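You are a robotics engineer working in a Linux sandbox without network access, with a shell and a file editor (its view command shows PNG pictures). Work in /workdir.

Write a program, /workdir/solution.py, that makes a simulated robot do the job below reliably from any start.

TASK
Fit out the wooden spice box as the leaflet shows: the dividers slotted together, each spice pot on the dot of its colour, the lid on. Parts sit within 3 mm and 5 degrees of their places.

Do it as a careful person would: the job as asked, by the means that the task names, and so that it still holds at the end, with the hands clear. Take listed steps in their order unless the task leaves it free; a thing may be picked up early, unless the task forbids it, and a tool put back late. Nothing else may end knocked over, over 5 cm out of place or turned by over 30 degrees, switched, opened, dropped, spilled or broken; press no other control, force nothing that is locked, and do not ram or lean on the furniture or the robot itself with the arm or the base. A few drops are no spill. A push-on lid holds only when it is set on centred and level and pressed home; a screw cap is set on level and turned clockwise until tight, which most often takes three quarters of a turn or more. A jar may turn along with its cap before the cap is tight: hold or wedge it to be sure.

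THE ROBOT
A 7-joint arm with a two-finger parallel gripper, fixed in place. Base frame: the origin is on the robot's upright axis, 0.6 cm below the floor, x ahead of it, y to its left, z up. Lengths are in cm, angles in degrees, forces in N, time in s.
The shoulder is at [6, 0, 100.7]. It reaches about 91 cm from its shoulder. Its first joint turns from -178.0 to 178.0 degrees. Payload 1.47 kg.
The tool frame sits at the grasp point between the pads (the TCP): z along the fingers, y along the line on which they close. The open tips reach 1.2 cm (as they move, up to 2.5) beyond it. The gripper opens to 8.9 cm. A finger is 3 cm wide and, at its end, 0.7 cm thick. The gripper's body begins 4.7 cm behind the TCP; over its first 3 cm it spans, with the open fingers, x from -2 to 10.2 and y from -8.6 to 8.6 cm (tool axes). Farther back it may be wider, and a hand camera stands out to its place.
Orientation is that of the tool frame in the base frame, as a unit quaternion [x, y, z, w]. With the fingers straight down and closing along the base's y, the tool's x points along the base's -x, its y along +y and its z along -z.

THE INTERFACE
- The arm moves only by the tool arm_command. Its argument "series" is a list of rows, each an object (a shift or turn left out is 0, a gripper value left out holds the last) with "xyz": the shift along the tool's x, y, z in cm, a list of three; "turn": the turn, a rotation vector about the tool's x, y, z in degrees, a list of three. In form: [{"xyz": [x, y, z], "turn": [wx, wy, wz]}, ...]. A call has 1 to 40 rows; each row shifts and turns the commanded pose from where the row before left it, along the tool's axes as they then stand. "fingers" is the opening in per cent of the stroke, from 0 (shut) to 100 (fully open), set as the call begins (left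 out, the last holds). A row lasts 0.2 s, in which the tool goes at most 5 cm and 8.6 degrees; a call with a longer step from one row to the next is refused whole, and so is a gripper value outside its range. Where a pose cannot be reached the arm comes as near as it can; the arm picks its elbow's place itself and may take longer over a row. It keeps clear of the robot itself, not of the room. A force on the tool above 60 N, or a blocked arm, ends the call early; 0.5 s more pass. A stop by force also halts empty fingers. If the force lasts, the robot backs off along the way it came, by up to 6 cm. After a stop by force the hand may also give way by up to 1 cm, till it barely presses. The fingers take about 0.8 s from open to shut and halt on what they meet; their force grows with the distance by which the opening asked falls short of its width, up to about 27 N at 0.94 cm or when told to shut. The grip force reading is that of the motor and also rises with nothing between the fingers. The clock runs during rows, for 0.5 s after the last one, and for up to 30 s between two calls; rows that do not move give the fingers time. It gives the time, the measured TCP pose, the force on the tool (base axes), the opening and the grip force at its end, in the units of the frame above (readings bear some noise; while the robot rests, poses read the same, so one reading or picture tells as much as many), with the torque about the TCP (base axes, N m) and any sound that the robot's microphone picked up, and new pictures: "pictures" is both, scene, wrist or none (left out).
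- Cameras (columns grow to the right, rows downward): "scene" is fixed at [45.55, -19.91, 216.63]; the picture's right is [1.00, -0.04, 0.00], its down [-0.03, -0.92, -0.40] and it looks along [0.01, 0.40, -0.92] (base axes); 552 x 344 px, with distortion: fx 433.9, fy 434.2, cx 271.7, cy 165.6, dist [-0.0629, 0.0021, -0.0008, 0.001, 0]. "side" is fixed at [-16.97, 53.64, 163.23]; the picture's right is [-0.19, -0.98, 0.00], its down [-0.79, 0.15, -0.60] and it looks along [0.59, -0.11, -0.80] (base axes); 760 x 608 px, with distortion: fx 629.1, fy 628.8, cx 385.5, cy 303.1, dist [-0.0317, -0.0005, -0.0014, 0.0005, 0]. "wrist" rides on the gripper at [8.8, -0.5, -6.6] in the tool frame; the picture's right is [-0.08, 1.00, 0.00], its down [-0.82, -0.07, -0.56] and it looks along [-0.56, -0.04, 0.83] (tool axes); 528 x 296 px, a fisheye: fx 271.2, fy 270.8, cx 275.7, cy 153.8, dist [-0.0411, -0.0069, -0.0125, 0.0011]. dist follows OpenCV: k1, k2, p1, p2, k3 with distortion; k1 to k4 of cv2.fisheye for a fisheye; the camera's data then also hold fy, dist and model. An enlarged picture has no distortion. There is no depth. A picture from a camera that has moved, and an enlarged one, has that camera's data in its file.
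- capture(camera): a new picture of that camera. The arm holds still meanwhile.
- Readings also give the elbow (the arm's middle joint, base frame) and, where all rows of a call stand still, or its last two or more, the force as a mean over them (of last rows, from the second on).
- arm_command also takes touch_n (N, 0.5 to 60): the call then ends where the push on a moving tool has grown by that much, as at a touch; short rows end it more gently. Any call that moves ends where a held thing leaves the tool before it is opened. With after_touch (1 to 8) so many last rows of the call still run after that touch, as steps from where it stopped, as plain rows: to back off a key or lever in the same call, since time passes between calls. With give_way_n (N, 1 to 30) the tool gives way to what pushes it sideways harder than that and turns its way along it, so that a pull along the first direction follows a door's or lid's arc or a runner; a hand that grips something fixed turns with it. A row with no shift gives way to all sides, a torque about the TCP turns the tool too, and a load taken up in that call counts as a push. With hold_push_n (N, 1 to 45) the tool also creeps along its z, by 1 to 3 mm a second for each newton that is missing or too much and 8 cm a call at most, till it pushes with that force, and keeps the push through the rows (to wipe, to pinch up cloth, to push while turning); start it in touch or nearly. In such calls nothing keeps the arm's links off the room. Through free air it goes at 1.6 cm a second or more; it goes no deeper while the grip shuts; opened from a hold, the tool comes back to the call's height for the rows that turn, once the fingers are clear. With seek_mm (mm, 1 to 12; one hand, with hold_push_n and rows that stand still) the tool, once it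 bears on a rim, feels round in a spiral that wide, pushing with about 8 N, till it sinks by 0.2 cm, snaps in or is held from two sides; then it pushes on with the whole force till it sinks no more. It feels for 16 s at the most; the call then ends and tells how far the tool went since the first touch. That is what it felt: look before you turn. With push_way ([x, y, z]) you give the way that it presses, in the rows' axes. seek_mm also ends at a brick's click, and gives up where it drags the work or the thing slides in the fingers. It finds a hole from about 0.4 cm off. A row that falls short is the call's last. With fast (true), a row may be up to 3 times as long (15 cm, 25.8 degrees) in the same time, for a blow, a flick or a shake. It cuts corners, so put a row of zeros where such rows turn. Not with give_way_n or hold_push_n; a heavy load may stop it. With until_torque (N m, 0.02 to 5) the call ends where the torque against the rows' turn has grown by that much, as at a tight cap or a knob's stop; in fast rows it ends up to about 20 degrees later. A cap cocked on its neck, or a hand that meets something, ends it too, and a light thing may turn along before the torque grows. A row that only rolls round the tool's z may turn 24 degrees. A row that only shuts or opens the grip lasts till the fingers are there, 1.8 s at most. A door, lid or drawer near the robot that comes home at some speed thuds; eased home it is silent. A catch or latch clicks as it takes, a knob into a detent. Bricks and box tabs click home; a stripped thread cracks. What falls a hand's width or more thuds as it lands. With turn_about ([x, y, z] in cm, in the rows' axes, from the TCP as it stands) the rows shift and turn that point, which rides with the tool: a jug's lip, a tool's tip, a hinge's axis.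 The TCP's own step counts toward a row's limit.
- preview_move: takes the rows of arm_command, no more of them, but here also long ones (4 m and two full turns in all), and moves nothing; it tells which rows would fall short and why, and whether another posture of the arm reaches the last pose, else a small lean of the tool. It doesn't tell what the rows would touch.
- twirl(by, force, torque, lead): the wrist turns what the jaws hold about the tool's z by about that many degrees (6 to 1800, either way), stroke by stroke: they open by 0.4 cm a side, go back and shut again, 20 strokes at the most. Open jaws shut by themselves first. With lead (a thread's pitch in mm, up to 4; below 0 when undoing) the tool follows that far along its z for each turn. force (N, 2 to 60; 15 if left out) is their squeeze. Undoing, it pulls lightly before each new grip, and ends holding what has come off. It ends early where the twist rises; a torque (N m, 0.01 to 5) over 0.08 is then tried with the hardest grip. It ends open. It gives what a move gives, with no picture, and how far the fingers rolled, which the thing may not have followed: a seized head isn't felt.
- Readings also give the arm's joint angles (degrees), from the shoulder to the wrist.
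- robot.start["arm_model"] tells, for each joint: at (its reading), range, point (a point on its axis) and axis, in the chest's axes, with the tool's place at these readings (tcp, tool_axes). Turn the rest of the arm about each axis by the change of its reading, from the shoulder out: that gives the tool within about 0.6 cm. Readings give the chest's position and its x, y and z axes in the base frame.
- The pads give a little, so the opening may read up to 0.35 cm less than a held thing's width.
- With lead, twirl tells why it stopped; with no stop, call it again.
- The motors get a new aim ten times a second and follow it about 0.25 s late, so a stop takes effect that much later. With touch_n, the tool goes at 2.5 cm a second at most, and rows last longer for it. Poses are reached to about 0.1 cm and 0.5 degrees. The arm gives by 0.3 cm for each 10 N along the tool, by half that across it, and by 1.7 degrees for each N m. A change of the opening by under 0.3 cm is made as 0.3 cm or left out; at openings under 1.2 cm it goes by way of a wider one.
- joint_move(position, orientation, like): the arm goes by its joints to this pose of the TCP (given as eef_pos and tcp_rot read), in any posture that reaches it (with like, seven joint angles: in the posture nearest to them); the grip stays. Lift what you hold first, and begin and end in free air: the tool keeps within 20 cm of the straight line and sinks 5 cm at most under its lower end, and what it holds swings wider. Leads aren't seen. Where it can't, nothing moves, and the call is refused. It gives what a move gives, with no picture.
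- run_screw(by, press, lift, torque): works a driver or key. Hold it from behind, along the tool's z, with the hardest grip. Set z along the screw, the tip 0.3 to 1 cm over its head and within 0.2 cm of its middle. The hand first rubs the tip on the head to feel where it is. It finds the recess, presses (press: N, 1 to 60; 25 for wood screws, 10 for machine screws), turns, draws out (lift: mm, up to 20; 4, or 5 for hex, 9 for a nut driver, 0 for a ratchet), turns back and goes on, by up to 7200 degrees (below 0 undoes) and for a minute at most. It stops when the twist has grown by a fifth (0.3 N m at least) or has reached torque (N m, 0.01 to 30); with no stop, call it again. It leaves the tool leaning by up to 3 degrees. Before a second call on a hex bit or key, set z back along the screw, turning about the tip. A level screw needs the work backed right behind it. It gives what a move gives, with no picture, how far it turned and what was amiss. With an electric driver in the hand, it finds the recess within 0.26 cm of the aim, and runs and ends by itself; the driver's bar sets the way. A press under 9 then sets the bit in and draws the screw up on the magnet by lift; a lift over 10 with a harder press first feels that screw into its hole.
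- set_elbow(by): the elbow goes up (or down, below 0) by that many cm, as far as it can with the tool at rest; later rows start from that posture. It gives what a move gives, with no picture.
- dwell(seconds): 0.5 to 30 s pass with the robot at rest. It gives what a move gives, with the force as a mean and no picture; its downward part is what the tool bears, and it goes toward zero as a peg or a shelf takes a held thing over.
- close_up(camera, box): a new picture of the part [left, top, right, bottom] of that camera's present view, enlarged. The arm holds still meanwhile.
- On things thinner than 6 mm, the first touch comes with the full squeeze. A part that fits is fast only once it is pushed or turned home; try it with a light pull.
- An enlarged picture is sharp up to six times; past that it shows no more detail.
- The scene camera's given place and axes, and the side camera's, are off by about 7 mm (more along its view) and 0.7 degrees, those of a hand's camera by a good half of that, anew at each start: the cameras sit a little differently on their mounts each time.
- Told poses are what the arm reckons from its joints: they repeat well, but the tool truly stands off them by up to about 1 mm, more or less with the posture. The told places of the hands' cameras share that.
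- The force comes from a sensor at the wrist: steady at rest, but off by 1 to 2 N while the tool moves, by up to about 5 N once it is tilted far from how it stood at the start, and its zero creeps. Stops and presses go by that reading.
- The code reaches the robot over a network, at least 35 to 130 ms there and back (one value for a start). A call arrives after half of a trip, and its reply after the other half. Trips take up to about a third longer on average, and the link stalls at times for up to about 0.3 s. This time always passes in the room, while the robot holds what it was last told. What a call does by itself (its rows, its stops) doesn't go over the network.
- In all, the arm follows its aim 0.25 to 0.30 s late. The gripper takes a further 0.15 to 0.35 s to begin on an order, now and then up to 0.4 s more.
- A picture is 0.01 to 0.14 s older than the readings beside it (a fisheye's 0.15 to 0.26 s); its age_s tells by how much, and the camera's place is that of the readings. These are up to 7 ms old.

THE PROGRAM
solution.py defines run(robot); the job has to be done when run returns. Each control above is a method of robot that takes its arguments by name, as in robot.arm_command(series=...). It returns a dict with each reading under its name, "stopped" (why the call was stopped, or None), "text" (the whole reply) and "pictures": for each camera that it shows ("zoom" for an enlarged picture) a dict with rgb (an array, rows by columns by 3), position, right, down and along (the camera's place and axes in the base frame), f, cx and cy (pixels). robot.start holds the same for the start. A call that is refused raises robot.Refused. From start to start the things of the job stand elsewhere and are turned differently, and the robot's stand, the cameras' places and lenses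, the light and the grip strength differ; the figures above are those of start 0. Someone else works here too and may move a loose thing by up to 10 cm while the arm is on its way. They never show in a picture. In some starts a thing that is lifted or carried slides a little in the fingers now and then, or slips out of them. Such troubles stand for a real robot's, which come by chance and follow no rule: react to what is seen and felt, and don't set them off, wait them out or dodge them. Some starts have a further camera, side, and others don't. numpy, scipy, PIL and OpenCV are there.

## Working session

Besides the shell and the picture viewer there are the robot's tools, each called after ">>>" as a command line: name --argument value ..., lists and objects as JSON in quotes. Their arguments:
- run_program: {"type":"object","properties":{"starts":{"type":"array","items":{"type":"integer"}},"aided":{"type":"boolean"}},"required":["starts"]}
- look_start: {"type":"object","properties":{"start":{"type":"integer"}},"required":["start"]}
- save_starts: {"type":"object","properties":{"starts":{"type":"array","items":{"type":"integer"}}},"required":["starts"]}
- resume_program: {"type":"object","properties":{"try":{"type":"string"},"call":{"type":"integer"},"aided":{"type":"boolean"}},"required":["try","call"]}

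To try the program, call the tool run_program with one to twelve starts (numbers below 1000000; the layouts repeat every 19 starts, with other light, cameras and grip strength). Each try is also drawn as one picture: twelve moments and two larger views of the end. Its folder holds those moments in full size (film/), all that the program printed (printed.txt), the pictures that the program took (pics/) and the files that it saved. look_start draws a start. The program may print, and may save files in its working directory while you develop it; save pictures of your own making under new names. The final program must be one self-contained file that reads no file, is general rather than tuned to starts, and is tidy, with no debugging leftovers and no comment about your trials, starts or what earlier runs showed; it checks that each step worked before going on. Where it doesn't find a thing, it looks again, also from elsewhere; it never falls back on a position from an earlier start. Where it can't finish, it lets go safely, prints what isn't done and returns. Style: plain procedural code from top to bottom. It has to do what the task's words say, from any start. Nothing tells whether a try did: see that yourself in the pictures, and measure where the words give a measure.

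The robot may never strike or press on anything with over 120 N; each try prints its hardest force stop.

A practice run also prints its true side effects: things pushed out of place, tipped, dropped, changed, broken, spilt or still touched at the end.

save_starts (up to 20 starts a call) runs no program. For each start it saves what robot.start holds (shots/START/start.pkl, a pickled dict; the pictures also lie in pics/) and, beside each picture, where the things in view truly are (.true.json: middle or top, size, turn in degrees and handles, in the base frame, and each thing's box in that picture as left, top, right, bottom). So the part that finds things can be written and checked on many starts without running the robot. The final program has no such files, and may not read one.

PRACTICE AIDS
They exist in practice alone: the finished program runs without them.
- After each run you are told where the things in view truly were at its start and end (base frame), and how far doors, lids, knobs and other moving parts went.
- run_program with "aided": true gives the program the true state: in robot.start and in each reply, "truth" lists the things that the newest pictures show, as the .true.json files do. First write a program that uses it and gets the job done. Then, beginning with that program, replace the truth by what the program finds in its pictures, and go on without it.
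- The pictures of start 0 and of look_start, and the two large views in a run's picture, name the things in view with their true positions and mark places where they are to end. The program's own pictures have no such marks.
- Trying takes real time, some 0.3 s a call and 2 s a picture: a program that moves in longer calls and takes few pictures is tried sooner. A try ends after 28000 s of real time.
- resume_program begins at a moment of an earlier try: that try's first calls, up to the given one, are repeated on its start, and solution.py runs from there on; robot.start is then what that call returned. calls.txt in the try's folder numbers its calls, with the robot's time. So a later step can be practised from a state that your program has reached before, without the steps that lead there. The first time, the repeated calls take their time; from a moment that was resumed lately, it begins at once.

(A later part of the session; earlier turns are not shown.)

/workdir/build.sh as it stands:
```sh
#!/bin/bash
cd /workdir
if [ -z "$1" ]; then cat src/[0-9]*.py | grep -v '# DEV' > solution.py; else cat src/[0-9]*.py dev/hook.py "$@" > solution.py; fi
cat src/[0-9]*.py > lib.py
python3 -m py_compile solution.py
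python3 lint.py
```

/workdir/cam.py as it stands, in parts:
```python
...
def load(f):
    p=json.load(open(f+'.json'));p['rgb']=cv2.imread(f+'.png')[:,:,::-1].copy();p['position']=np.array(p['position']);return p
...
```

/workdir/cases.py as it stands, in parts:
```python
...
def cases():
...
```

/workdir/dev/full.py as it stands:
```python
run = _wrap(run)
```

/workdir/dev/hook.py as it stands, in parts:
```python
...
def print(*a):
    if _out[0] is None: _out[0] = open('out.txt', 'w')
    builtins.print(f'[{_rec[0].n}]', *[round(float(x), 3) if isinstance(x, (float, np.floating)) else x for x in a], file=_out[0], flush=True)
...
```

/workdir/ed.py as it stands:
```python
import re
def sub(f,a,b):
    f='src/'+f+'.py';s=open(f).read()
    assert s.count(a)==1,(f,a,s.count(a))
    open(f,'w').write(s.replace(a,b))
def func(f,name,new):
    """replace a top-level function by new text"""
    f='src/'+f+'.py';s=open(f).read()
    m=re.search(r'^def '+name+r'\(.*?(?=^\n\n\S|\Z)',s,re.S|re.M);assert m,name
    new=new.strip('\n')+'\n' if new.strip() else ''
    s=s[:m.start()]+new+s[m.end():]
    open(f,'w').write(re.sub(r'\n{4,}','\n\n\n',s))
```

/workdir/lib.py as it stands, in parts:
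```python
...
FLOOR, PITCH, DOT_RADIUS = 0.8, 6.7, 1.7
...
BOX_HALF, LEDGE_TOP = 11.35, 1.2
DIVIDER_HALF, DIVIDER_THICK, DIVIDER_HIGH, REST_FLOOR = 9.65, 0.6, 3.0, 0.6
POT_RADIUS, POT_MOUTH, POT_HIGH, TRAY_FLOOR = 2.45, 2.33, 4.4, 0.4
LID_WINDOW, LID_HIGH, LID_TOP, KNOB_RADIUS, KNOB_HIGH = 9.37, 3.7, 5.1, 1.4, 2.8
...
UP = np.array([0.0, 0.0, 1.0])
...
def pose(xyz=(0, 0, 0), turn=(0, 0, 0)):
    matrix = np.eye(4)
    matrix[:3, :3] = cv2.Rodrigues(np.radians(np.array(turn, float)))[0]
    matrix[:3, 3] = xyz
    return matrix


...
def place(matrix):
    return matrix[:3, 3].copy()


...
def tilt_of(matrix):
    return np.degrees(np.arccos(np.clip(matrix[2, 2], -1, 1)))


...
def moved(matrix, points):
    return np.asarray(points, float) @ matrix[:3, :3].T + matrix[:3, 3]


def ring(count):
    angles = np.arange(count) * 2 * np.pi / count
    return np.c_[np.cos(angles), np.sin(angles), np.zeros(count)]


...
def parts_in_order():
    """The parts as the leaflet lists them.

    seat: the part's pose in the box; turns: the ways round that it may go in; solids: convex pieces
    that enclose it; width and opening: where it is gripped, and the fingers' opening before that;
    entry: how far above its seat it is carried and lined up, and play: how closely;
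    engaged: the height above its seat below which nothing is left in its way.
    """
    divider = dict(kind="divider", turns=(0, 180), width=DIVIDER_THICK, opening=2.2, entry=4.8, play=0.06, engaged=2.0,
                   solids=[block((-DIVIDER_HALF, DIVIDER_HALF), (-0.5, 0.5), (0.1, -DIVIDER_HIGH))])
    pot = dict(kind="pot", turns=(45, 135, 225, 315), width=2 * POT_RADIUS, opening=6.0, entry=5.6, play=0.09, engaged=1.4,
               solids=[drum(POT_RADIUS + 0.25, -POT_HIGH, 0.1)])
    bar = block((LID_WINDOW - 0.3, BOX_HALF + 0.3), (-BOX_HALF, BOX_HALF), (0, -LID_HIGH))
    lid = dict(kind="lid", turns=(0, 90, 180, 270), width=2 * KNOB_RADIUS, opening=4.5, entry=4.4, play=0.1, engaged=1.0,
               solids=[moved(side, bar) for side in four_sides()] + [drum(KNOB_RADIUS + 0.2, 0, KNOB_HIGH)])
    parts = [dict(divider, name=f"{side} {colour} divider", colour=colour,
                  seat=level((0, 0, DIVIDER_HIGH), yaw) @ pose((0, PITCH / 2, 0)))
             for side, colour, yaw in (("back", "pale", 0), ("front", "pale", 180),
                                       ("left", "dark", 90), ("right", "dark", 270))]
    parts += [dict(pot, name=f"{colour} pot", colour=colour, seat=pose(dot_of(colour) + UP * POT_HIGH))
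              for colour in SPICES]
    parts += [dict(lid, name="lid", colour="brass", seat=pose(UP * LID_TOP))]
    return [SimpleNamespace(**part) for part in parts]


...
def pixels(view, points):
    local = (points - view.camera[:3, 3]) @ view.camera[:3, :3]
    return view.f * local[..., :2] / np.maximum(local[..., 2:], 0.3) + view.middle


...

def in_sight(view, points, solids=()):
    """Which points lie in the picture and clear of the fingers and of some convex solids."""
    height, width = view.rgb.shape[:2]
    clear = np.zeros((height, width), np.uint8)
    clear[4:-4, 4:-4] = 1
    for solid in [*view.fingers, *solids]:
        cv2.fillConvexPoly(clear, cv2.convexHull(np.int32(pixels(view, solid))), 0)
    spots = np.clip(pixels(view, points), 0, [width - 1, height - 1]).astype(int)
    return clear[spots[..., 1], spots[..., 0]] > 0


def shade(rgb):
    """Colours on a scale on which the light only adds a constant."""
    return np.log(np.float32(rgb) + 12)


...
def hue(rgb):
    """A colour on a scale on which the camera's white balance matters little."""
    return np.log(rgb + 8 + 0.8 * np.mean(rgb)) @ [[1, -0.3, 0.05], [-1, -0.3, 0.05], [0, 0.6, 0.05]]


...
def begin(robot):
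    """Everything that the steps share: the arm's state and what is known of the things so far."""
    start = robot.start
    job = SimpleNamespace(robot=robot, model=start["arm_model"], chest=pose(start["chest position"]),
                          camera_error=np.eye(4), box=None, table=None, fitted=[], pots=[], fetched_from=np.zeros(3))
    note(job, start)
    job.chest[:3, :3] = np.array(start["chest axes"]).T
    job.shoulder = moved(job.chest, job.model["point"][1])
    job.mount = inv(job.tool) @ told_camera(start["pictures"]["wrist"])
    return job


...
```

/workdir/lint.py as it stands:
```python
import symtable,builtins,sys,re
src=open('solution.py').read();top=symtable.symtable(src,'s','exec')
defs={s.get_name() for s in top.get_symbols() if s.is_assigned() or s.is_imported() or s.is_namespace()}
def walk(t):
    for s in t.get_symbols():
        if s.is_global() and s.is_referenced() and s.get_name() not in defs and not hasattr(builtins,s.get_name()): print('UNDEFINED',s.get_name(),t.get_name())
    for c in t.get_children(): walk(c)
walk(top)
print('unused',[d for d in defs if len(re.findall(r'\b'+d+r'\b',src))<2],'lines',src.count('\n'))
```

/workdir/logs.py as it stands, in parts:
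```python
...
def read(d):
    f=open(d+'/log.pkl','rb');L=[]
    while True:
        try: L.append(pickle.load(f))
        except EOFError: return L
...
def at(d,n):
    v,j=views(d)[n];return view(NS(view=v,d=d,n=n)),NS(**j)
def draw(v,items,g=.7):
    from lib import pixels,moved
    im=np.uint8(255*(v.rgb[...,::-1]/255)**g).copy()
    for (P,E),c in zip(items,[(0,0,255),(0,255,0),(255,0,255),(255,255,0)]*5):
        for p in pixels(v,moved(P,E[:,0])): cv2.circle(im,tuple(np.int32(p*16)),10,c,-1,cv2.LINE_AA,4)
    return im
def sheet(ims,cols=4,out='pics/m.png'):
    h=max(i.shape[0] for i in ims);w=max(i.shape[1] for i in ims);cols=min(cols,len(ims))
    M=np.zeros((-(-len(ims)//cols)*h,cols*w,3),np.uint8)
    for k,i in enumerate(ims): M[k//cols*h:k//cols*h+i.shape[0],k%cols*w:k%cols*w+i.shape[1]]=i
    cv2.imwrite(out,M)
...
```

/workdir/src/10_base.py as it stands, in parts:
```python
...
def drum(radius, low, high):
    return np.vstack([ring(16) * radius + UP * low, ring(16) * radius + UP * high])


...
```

View /workdir/pics/m.png

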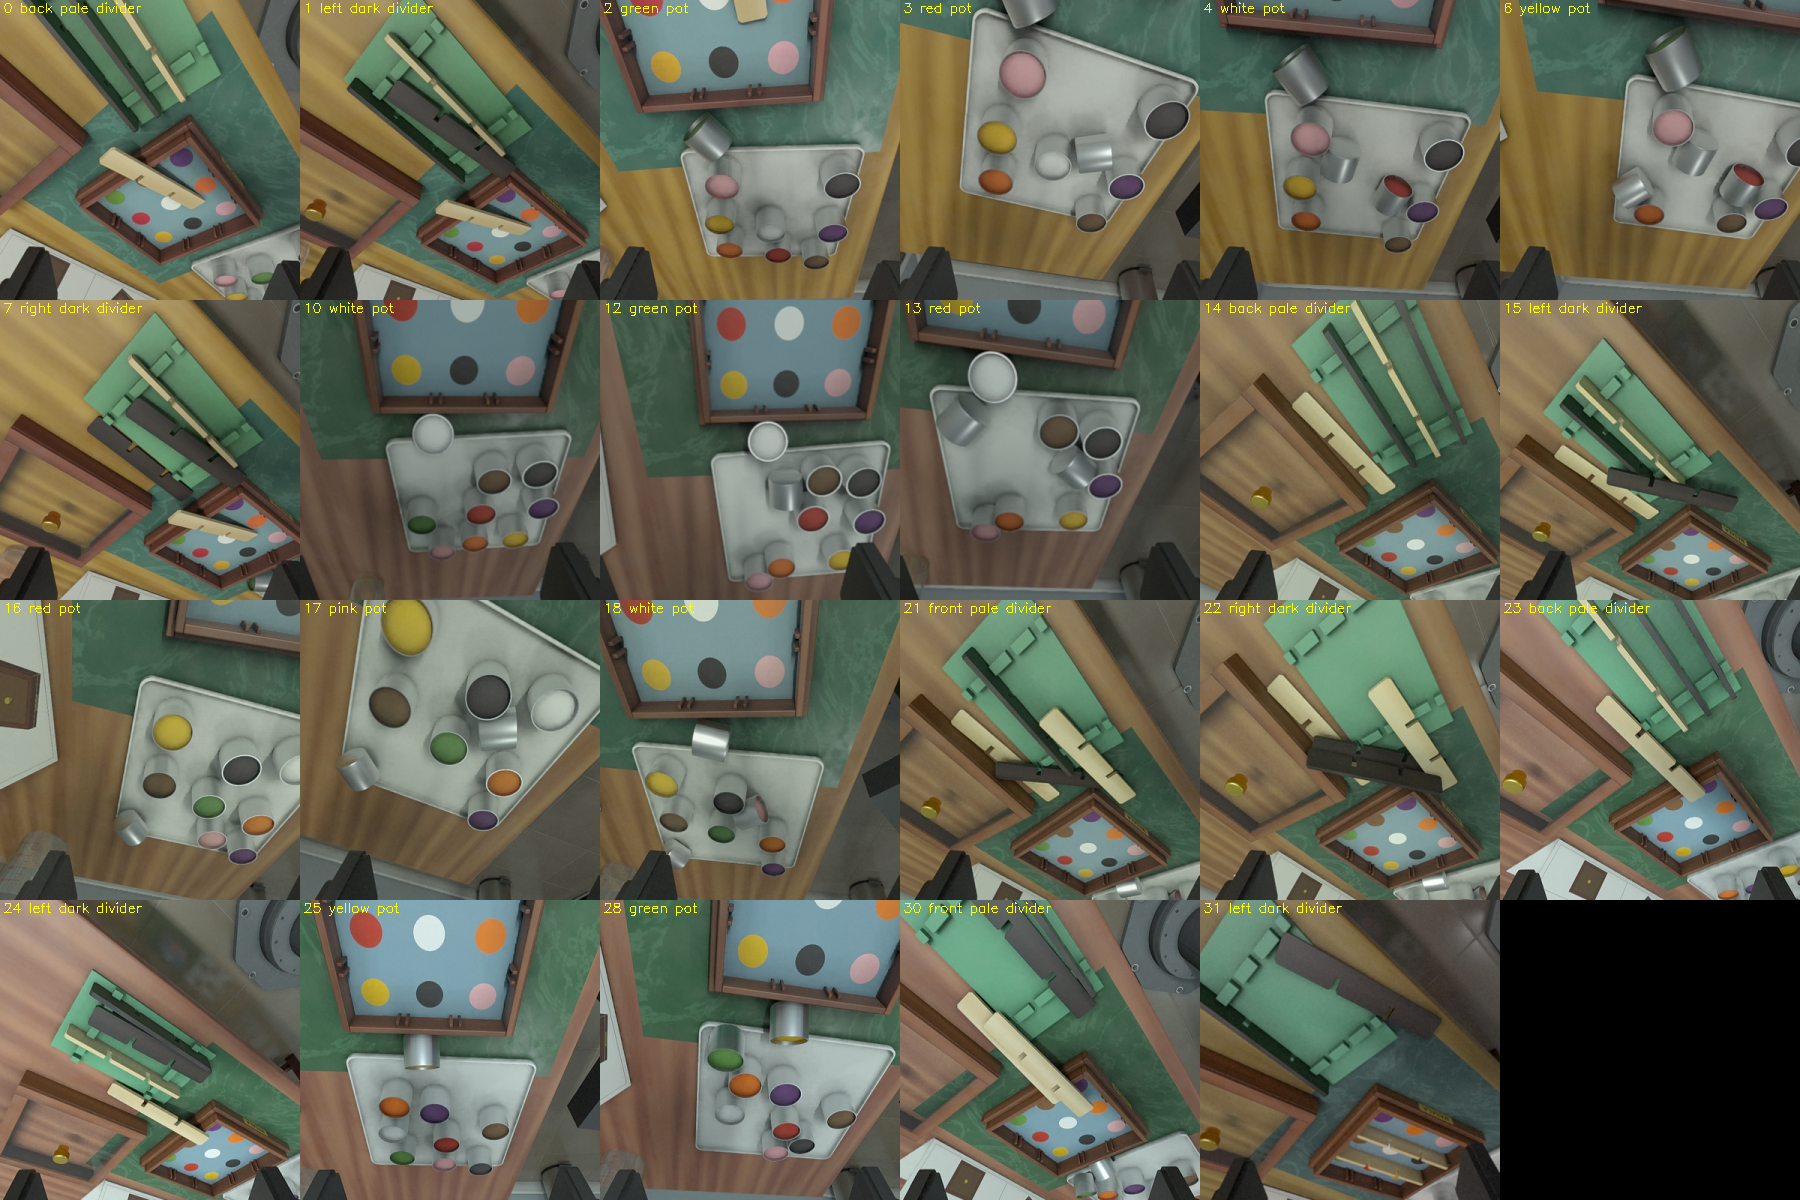

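```bash
cd /workdir && cat > src/45_fallen.py <<'E'


# ---------------------------------------------------------------- seeing a part that has fallen

def marks_of(part):
    """Marks on a part: place, way along an edge (none for a patch of colour), the normals of the faces
    that meet there, and the mark's weight when both of them are in sight."""
    x, y, z, none = *np.eye(3), np.zeros(3)
    marks = []
    if part.kind == "pot":
        spokes = ring(16)
        for before, spoke, after in zip(np.roll(spokes, 1, axis=0), spokes, np.roll(spokes, -1, axis=0)):
            rim = POT_RADIUS * spoke
            marks += [(0.98 * rim, np.cross(z, spoke), z, spoke, 1), (rim - POT_HIGH * z, np.cross(z, spoke), -z, spoke, 0.7),
                      (0.5 * rim, none, z, z, 0.6)]
            marks += [(rim - depth * z, z, before + spoke, spoke + after, 0) for depth in (0.7, 1.7, 2.7, 3.7)]
    elif part.kind == "lid":
        for out, along in product(ring(4), (-8, -4, 0, 4, 8)):
            way = np.cross(z, out)
            marks += [(BOX_HALF * out + along * way, way, z, out, 1), (LID_WINDOW * out + along * way, way, z, z, 1),
                      (BOX_HALF * out + along * way - LID_HIGH * z, way, -z, out, 0)]
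        for spoke in ring(10):
            marks += [(KNOB_RADIUS * spoke + (KNOB_HIGH - 0.5) * z, np.cross(z, spoke), z, spoke, 0),
                      (0.6 * spoke + (KNOB_HIGH - 0.5) * z, none, z, z, 1)]
    else:
        notch = (0.4, 1.1) if part.colour == "pale" else (1.9, 2.6)
        for face, sign in product((y, -y), (1, -1)):
            middle = DIVIDER_THICK / 2 * face - DIVIDER_HIGH / 2 * z
            for along in (-8.7, -6.9, -5, -1.7, 0, 1.7, 5, 6.9, 8.7):
                marks += [(middle + along * x + sign * DIVIDER_HIGH / 2 * z, x, face, sign * z, 0.4),
                          (middle + along * x + sign * z, none, face, face, 0.7)]
            marks += [(middle + sign * DIVIDER_HALF * x + up * z, z, face, sign * x, 0.4) for up in (-0.8, 0, 0.8)]
            marks += [(DIVIDER_THICK / 2 * face + (sign * PITCH / 2 + side) * x - depth * z, z, face, face, 0.7)
                      for side, depth in product((-0.36, 0.36), notch)]
    return [np.float32(column) for column in zip(*marks)]


def evidence(job, view, part):
    """Maps of a picture's edges in twelve directions and of the part's colour: a coarse and a fine set."""
    slopes = np.stack(np.gradient(cv2.GaussianBlur(shade(view.rgb), (0, 0), 1), axis=(1, 0)), axis=-1)
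    sizes = [norm(slopes @ way[:2], axis=-1) for way in ring(24)]
    maps = [np.maximum(sizes[index + 6] - 1.5 * sizes[index], 0) / (sizes[index + 6] + 0.04) for index in range(12)]
    gap = norm(hue(view.rgb) - hue(job.colours[part.colour]), axis=-1)
    maps = np.float32(np.dstack(maps + [1 / (1 + (gap / 0.12) ** 4)]))
    sets = []
    for layers in (cv2.blur(cv2.dilate(maps, np.ones((5, 5))), (7, 7)), cv2.GaussianBlur(maps, (0, 0), 0.8)):
        layers = layers - cv2.blur(layers, (81, 81))
        for finger in view.fingers:
            layers[cv2.fillConvexPoly(np.zeros(gap.shape), cv2.convexHull(np.int32(pixels(view, finger))), 1) > 0] = 0
        layers[[0, -1]] = layers[:, [0, -1]] = 0
        sets.append(layers)
    return sets


def likeness(views, maps, marks, frames):
    """How well each of many poses agrees with the pictures."""
    total = np.zeros(len(frames))
    for view, layers in zip(views, maps):
        local = np.float32(inv(view.camera) @ frames).transpose(1, 0, 2)[:3]
        points, ways, first, second = (local[..., :3] @ column.T for column in marks[:4])
        points += local[..., 3:]
        first, second = (np.sum(points * normals, axis=0) < 0 for normals in (first, second))
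        rays = points[:2] / points[2]
        direction = np.rint(np.arctan2(*(ways[:2] - rays * ways[2])[::-1]) * (12 / np.pi)).astype(int) % 12
        columns, rows = (np.clip(ray * view.f + middle + 0.5, 0, size - 1).astype(int)
                         for ray, middle, size in zip(rays, view.middle, layers.shape[1::-1]))
        found = layers[rows, columns, np.where(marks[1].any(axis=1), direction, 12)]
        total += np.sum(found * np.where(first & second, marks[4], first ^ second), axis=1)
    return total / len(views)


def poses(places, turns):
    frames = np.tile(np.eye(4), (len(places), 1, 1))
    frames[:, :3, :3], frames[:, :3, 3] = turns.as_matrix(), places
    return frames


def ways_to_lie(job, part, where, count):
    """Random poses in which a part may have come to rest round a point."""
    chance = job.chance
    roll = np.where(chance.random(count) < 0.3, chance.uniform(-180, 180, count), chance.choice([-90, 0, 90], count))
    spread, heights, pitch = {"pot": (9, 2.3 + chance.exponential(1, count), 0),
                              "divider": (5, chance.uniform(0.3, 5.6, count), 7),
                              "lid": (3, chance.uniform(1.7, 7, count), 6)}[part.kind]
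    if part.kind == "lid":
        roll = chance.normal(0, pitch, count)
    turns = Rotation.from_euler("ZYX", np.c_[chance.uniform(0, 360, count), chance.normal(0, pitch, count), roll], True)
    return poses(np.c_[chance.normal(where[:2], spread, (count, 2)), job.table + heights], turns)


def spot_fallen(job, views, part, where):
    """Scores and poses at which some pictures show a part, however it lies; the best come first."""
    coarse, fine = zip(*(evidence(job, view, part) for view in views))
    marks = marks_of(part)
    marks[0][:, 2] += part.high / 2
    few = [column[job.chance.permutation(len(column))[:0].size::1] for column in marks]
    chosen = job.chance.permutation(len(marks[0]))[:45]
    few = [column[chosen] for column in marks]
    frames = []
    for _ in range(150):
        batch = ways_to_lie(job, part, where, 2000)
        batch = batch[np.argsort(-likeness(views, coarse, few, batch))[:100]]
        frames += list(batch[np.argsort(-likeness(views, coarse, marks, batch))[:2]])
    for size, maps, keep in ((0.5, coarse, 100), (0.3, coarse, 40), (0.2, fine, 20), (0.1, fine, 10), (0.05, fine, 6)):
        found = []
        for frame in frames:
            for _ in range(3):
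                shakes = job.chance.normal(0, size, (100, 6)) * (job.chance.random((100, 6)) < 0.5) * part.shake
                shakes[:2] = 0
                shakes[1, 3] = 0 if part.kind == "lid" else 180
                batch = frame @ poses(shakes[:, :3], Rotation.from_rotvec(shakes[:, 3:], degrees=True))
                scores = likeness(views, maps, marks, batch)
                frame = batch[scores.argmax()]
            found.append((scores.max(), frame))
        kept = []
        for score, frame in sorted(found, key=lambda entry: -entry[0]):
            if len(kept) < keep and all(norm(place(frame) - place(other)) + 2 * norm(frame[:3, 2] - other[:3, 2]) > 0.8 for _, other in kept):
                kept.append((score, frame))
        frames = [frame for _, frame in kept]
    return [(score, frame @ pose(UP * part.high / 2)) for score, frame in kept]
E
python3 - <<'E'
from ed import *
sub('45_fallen',"    few = [column[job.chance.permutation(len(column))[:0].size::1] for column in marks]\n","")
sub('40_parts',"0.8 * np.mean(rgb))","0.8 * np.mean(rgb, axis=-1, keepdims=True))")
sub('40_parts','"""A colour on a scale on which the camera','"""Colours on a scale on which the camera')
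sub('10_base',"engaged=2.0,","engaged=2.0, high=DIVIDER_HIGH, shake=(3, 1, 1, 30, 8, 8),")
sub('10_base',"engaged=1.4,","engaged=1.4, high=POT_HIGH, shake=(1, 1, 1, 25, 25, 0),")
sub('10_base',"engaged=1.0,","engaged=1.0, high=LID_HIGH, shake=(1, 1, 1, 6, 6, 6),")
sub('80_begin',"fetched_from=np.zeros(3))","fetched_from=np.zeros(3), chance=np.random.default_rng(0))")
E
./build.sh dev/full.py
cat > t8.py <<'E'
import os;os.environ['OMP_NUM_THREADS']=os.environ['OPENBLAS_NUM_THREADS']='1'
from lib import *
import logs,sys,time,pickle
from cases import cases
from multiprocessing import Pool
C=cases();P={p.name:p for p in parts_in_order()}
def one(i):
    cv2.setNumThreads(1)
    c=C[i];vs=[logs.at(c.d,n)[0] for n in c.ns];job=logs.at(c.d,c.ns[0])[1];job.chance=np.random.default_rng(int(os.environ.get('SEED',0)));part=P[c.name];t0=time.time()
    R=spot_fallen(job,vs,part,c.where);o=[];seen=[]
    for s,f in R:
        m=moved(f,-UP*part.high/2)
        if any(norm(m-x)<1.5 for x in seen): continue
        seen.append(m)
        t=min(c.truth,key=lambda t:norm(m-t['centre']));e=norm(m-t['centre'])
        o.append(f"{s:.1f}:"+(f"OK {e:.2f} {tilt_of(f):.0f}/{t['tilt']}" if e<1.5 else f"x{tilt_of(f):.0f}"))
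    return i,f'{i} {c.name[-10:]} {time.time()-t0:.0f}s '+' | '.join(o[:4]),R
if __name__=='__main__':
    a=sys.argv[1:];I=[i for i,c in enumerate(C) if c.kind in a or str(i) in a]
    try: S=pickle.load(open('found.pkl','rb'))
    except: S={}
    with Pool(2) as p:
        for i,l,R in p.imap(one,I): print(l,flush=True);S[i]=R
    pickle.dump(S,open('found.pkl','wb'))
E
python3 t8.py divider pot
```

```text
unused ['spot_fallen', '_views'] lines 1186
0 le divider 8s 26.9:OK 0.07 91/92 | 15.9:x90 | 15.9:x95 | 14.6:x30
1 rk divider 8s 18.8:OK 0.09 89/90 | 11.7:x88 | 11.7:OK 0.32 6/0 | 11.2:x89
2 green pot 8s 14.0:x2 | 13.6:x2 | 13.5:x3 | 12.4:x3
3 red pot 7s 15.3:x2 | 14.6:x4 | 13.7:x2 | 13.5:x0
4 white pot 8s 12.4:x178 | 12.3:x178 | 12.3:x180 | 11.6:x178
5 brown pot 7s 21.9:OK 0.16 2/0 | 13.5:x1 | 13.1:x2 | 12.2:x2
6 yellow pot 8s 13.7:x0 | 13.5:x1 | 12.0:x90 | 12.0:x3
7 rk divider 8s 21.4:OK 0.14 93/90 | 19.5:OK 0.11 89/90 | 15.0:x93 | 12.8:x95
8 le divider 8s 13.7:OK 0.15 157/4 | 13.7:x129
9 brown pot 8s 20.9:OK 0.14 3/0 | 12.6:x2 | 12.4:x0 | 11.6:x176
10 white pot 8s 19.9:OK 0.13 22/21 | 12.9:x175 | 12.2:x178 | 11.8:x175
11 orange pot 8s 21.4:OK 0.10 3/0 | 15.3:x2 | 14.9:x2 | 14.0:x1
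12 green pot 7s 15.3:x21 | 13.3:x3 | 12.6:x1 | 12.5:x1
13 red pot 8s 15.9:x22 | 15.1:x3 | 14.5:x1 | 13.2:x1
14 le divider 7s 24.1:OK 0.04 89/90 | 14.9:x88 | 14.7:x25 | 13.6:x98
15 rk divider 8s 21.7:OK 0.12 91/90 | 17.6:x87 | 12.4:x91 | 12.1:x92
16 red pot 7s 15.8:x2 | 14.5:x1 | 14.2:x1 | 14.1:x0
17 pink pot 8s 14.3:x2 | 13.6:x0 | 12.6:x1 | 12.6:x1
18 white pot 8s 12.4:x177 | 12.0:x179 | 11.8:x177 | 11.7:OK 0.08 88/90
19 orange pot 7s 20.9:OK 0.06 0/0 | 14.9:x1 | 14.0:x2 | 13.7:x3
20 purple pot 7s 22.2:OK 0.15 1/0 | 13.6:x4 | 13.4:x0 | 12.5:x1
21 le divider 8s 28.2:OK 0.11 99/95 | 19.2:OK 0.09 90/90 | 16.9:x92 | 16.8:x87
22 rk divider 7s 17.5:x83 | 14.7:OK 0.09 17/17 | 13.4:x89
23 le divider 7s 28.0:OK 0.04 84/83 | 16.8:x88 | 16.5:x83 | 15.9:x146
24 rk divider 7s 20.7:OK 0.09 94/90 | 20.6:x98 | 14.0:x178 | 11.8:x95
25 yellow pot 8s 18.6:OK 0.07 46/45 | 15.8:x1 | 15.4:x1 | 15.2:x1
26 black pot 7s 19.9:OK 0.08 2/0 | 14.3:x1 | 13.2:x1 | 12.7:x2
27 white pot 7s 15.3:x133 | 14.4:OK 0.04 1/0 | 12.9:x179 | 12.8:x178
28 green pot 7s 19.1:OK 0.17 14/15 | 14.6:x1 | 14.2:x1 | 13.7:x4
29 pink pot 7s 19.4:OK 0.12 1/0 | 15.3:x1 | 14.5:x2 | 14.1:x1
30 le divider 7s 22.6:OK 0.06 87/89 | 15.3:OK 0.12 83/91 | 13.9:x87
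31 rk divider 8s 22.3:OK 0.24 97/96 | 14.8:OK 0.08 14/0 | 14.1:x96 | 13.6:x96
32 rk divider 7s 13.9:OK 0.08 1/0 | 11.2:x174 | 10.8:x20
```

```bash
cd /workdir && python3 - <<'E'
from ed import *
sub('45_fallen',"""x, face, sign * z, 0.4),
                          (middle + along * x + sign * z, none, face, face, 0.7)]""","""x, face, sign * z, 0.8),
                          (middle + along * x + sign * z, none, face, face, 0.6),
                          (along * x + (sign - 1) * DIVIDER_HIGH / 2 * z, none, sign * z, sign * z, 0.2)]""")
sub('45_fallen',"def evidence(job, view, part):","def evidence(job, view, part, hidden):")
sub('45_fallen',"""        for finger in view.fingers:
            layers[cv2.fillConvexPoly(np.zeros(gap.shape), cv2.convexHull(np.int32(pixels(view, finger))), 1) > 0] = 0
        layers[[0, -1]] = layers[:, [0, -1]] = 0
        sets.append(layers)
    return sets""","""        sets.append(layers * clear_of(view, hidden)[..., None])
    return sets""")
func('20_see','in_sight','''
def clear_of(view, solids):
    """The pixels that lie clear of the picture's border, of the fingers and of some convex solids."""
    clear = np.zeros(view.rgb.shape[:2], np.uint8)
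    clear[4:-4, 4:-4] = 1
    for solid in [*view.fingers, *solids]:
        cv2.fillConvexPoly(clear, cv2.convexHull(np.int32(pixels(view, solid))), 0)
    return clear


def in_sight(view, points, solids=()):
    spots = np.clip(pixels(view, points), 0, np.subtract(view.rgb.shape[1::-1], 1)).astype(int)
    return clear_of(view, solids)[spots[..., 1], spots[..., 0]] > 0
''')
sub('45_fallen',"def spot_fallen(job, views, part, where):","def spot_fallen(job, views, part, where, hidden):")
sub('45_fallen',"evidence(job, view, part) for","evidence(job, view, part, hidden) for")
E
./build.sh dev/full.py
python3 - <<'E'
s=open('/workdir/t8.py').read()
s=s.replace("R=spot_fallen(job,vs,part,c.where)","L=logs.read(c.d);hid=[drum(2.7,1.8,2.2)+x for x in {tuple(t['centre']) for n in c.ns for t in L[n][2]['truth'] if 'spice pot' in t['name'] and t['tilt']<25 and not t['name'].startswith(part.colour)}]\n    R=spot_fallen(job,vs,part,c.where,hid)")
s=s.replace("""else f"x{tilt_of(f):.0f}"))""","""else ('other' if any(norm(m-t['centre'])<1 for n in c.ns for t in L[n][2]['truth'] if 'centre' in t) else 'x')+f"{tilt_of(f):.0f}"))""").replace("o[:4]","o[:3]")
open('/workdir/t8.py','w').write(s)
E
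python3 t8.py 2 3 4 6 12 13 16 17 18 27 8 22 24 32 1 31
```

```text
unused ['_views', 'spot_fallen'] lines 1187
1 rk divider 9s 19.2:OK 0.09 87/90 | 16.0:OK 0.05 0/0 | 12.8:x87
2 green pot 8s 11.1:OK 0.06 89/90
3 red pot 8s 10.2:other87 | 8.9:OK 0.08 92/90
4 white pot 8s 11.2:other89 | 10.7:other89
6 yellow pot 7s 11.8:other91 | 10.9:other90 | 10.5:OK 0.15 78/79
8 le divider 8s 16.9:OK 0.36 5/4 | 15.6:OK 0.23 2/0
12 green pot 8s 8.6:x107 | 8.3:other157 | 8.3:OK 0.16 89/90
13 red pot 8s 11.2:other88 | 8.2:OK 0.21 87/90 | 8.0:other161
16 red pot 8s 10.6:OK 0.14 90/90 | 6.0:x31 | 5.8:x31
17 pink pot 8s 11.4:other90 | 9.4:OK 0.06 89/90
18 white pot 8s 11.6:OK 0.09 89/90 | 8.6:other90 | 8.6:x49
22 rk divider 8s 19.8:other84 | 18.2:OK 0.09 17/17 | 14.2:other83
24 rk divider 8s 21.4:OK 0.10 94/90 | 15.3:other178 | 13.5:OK 0.06 1/0
27 white pot 8s 15.3:other133 | 14.3:OK 0.05 0/0
31 rk divider 9s 22.7:OK 0.17 96/96 | 18.6:OK 0.19 1/0 | 14.4:x97
32 rk divider 8s 18.8:OK 0.10 0/0 | 11.2:x1 | 11.1:x179
```

```bash
cd /workdir && cat > t9.py <<'E'
from lib import *
import logs,sys,pickle
from cases import cases
C=cases();P={p.name:p for p in parts_in_order()};S=pickle.load(open('found.pkl','rb'));ims=[]
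for i in map(int,sys.argv[1:]):
    c=C[i];part=P[c.name];M=marks_of(part);E=M[0][M[1].any(axis=1)&(M[4]>0)][:,None]
    R=[]
    for s,f in S[i]:
        if all(norm(place(f)-place(g))>1.5 for g in R): R.append(f)
    for n in c.ns:
        v=logs.at(c.d,n)[0];im=logs.draw(v,[(f,E) for f in R[:3]]);x,y=pixels(v,place(R[0])).astype(int)
        ims.append(cv2.getRectSubPix(im,(280,280),(int(x),int(y))))
logs.sheet(ims,6)
E
python3 t9.py 12 8 22
```

```text
(no output)
```

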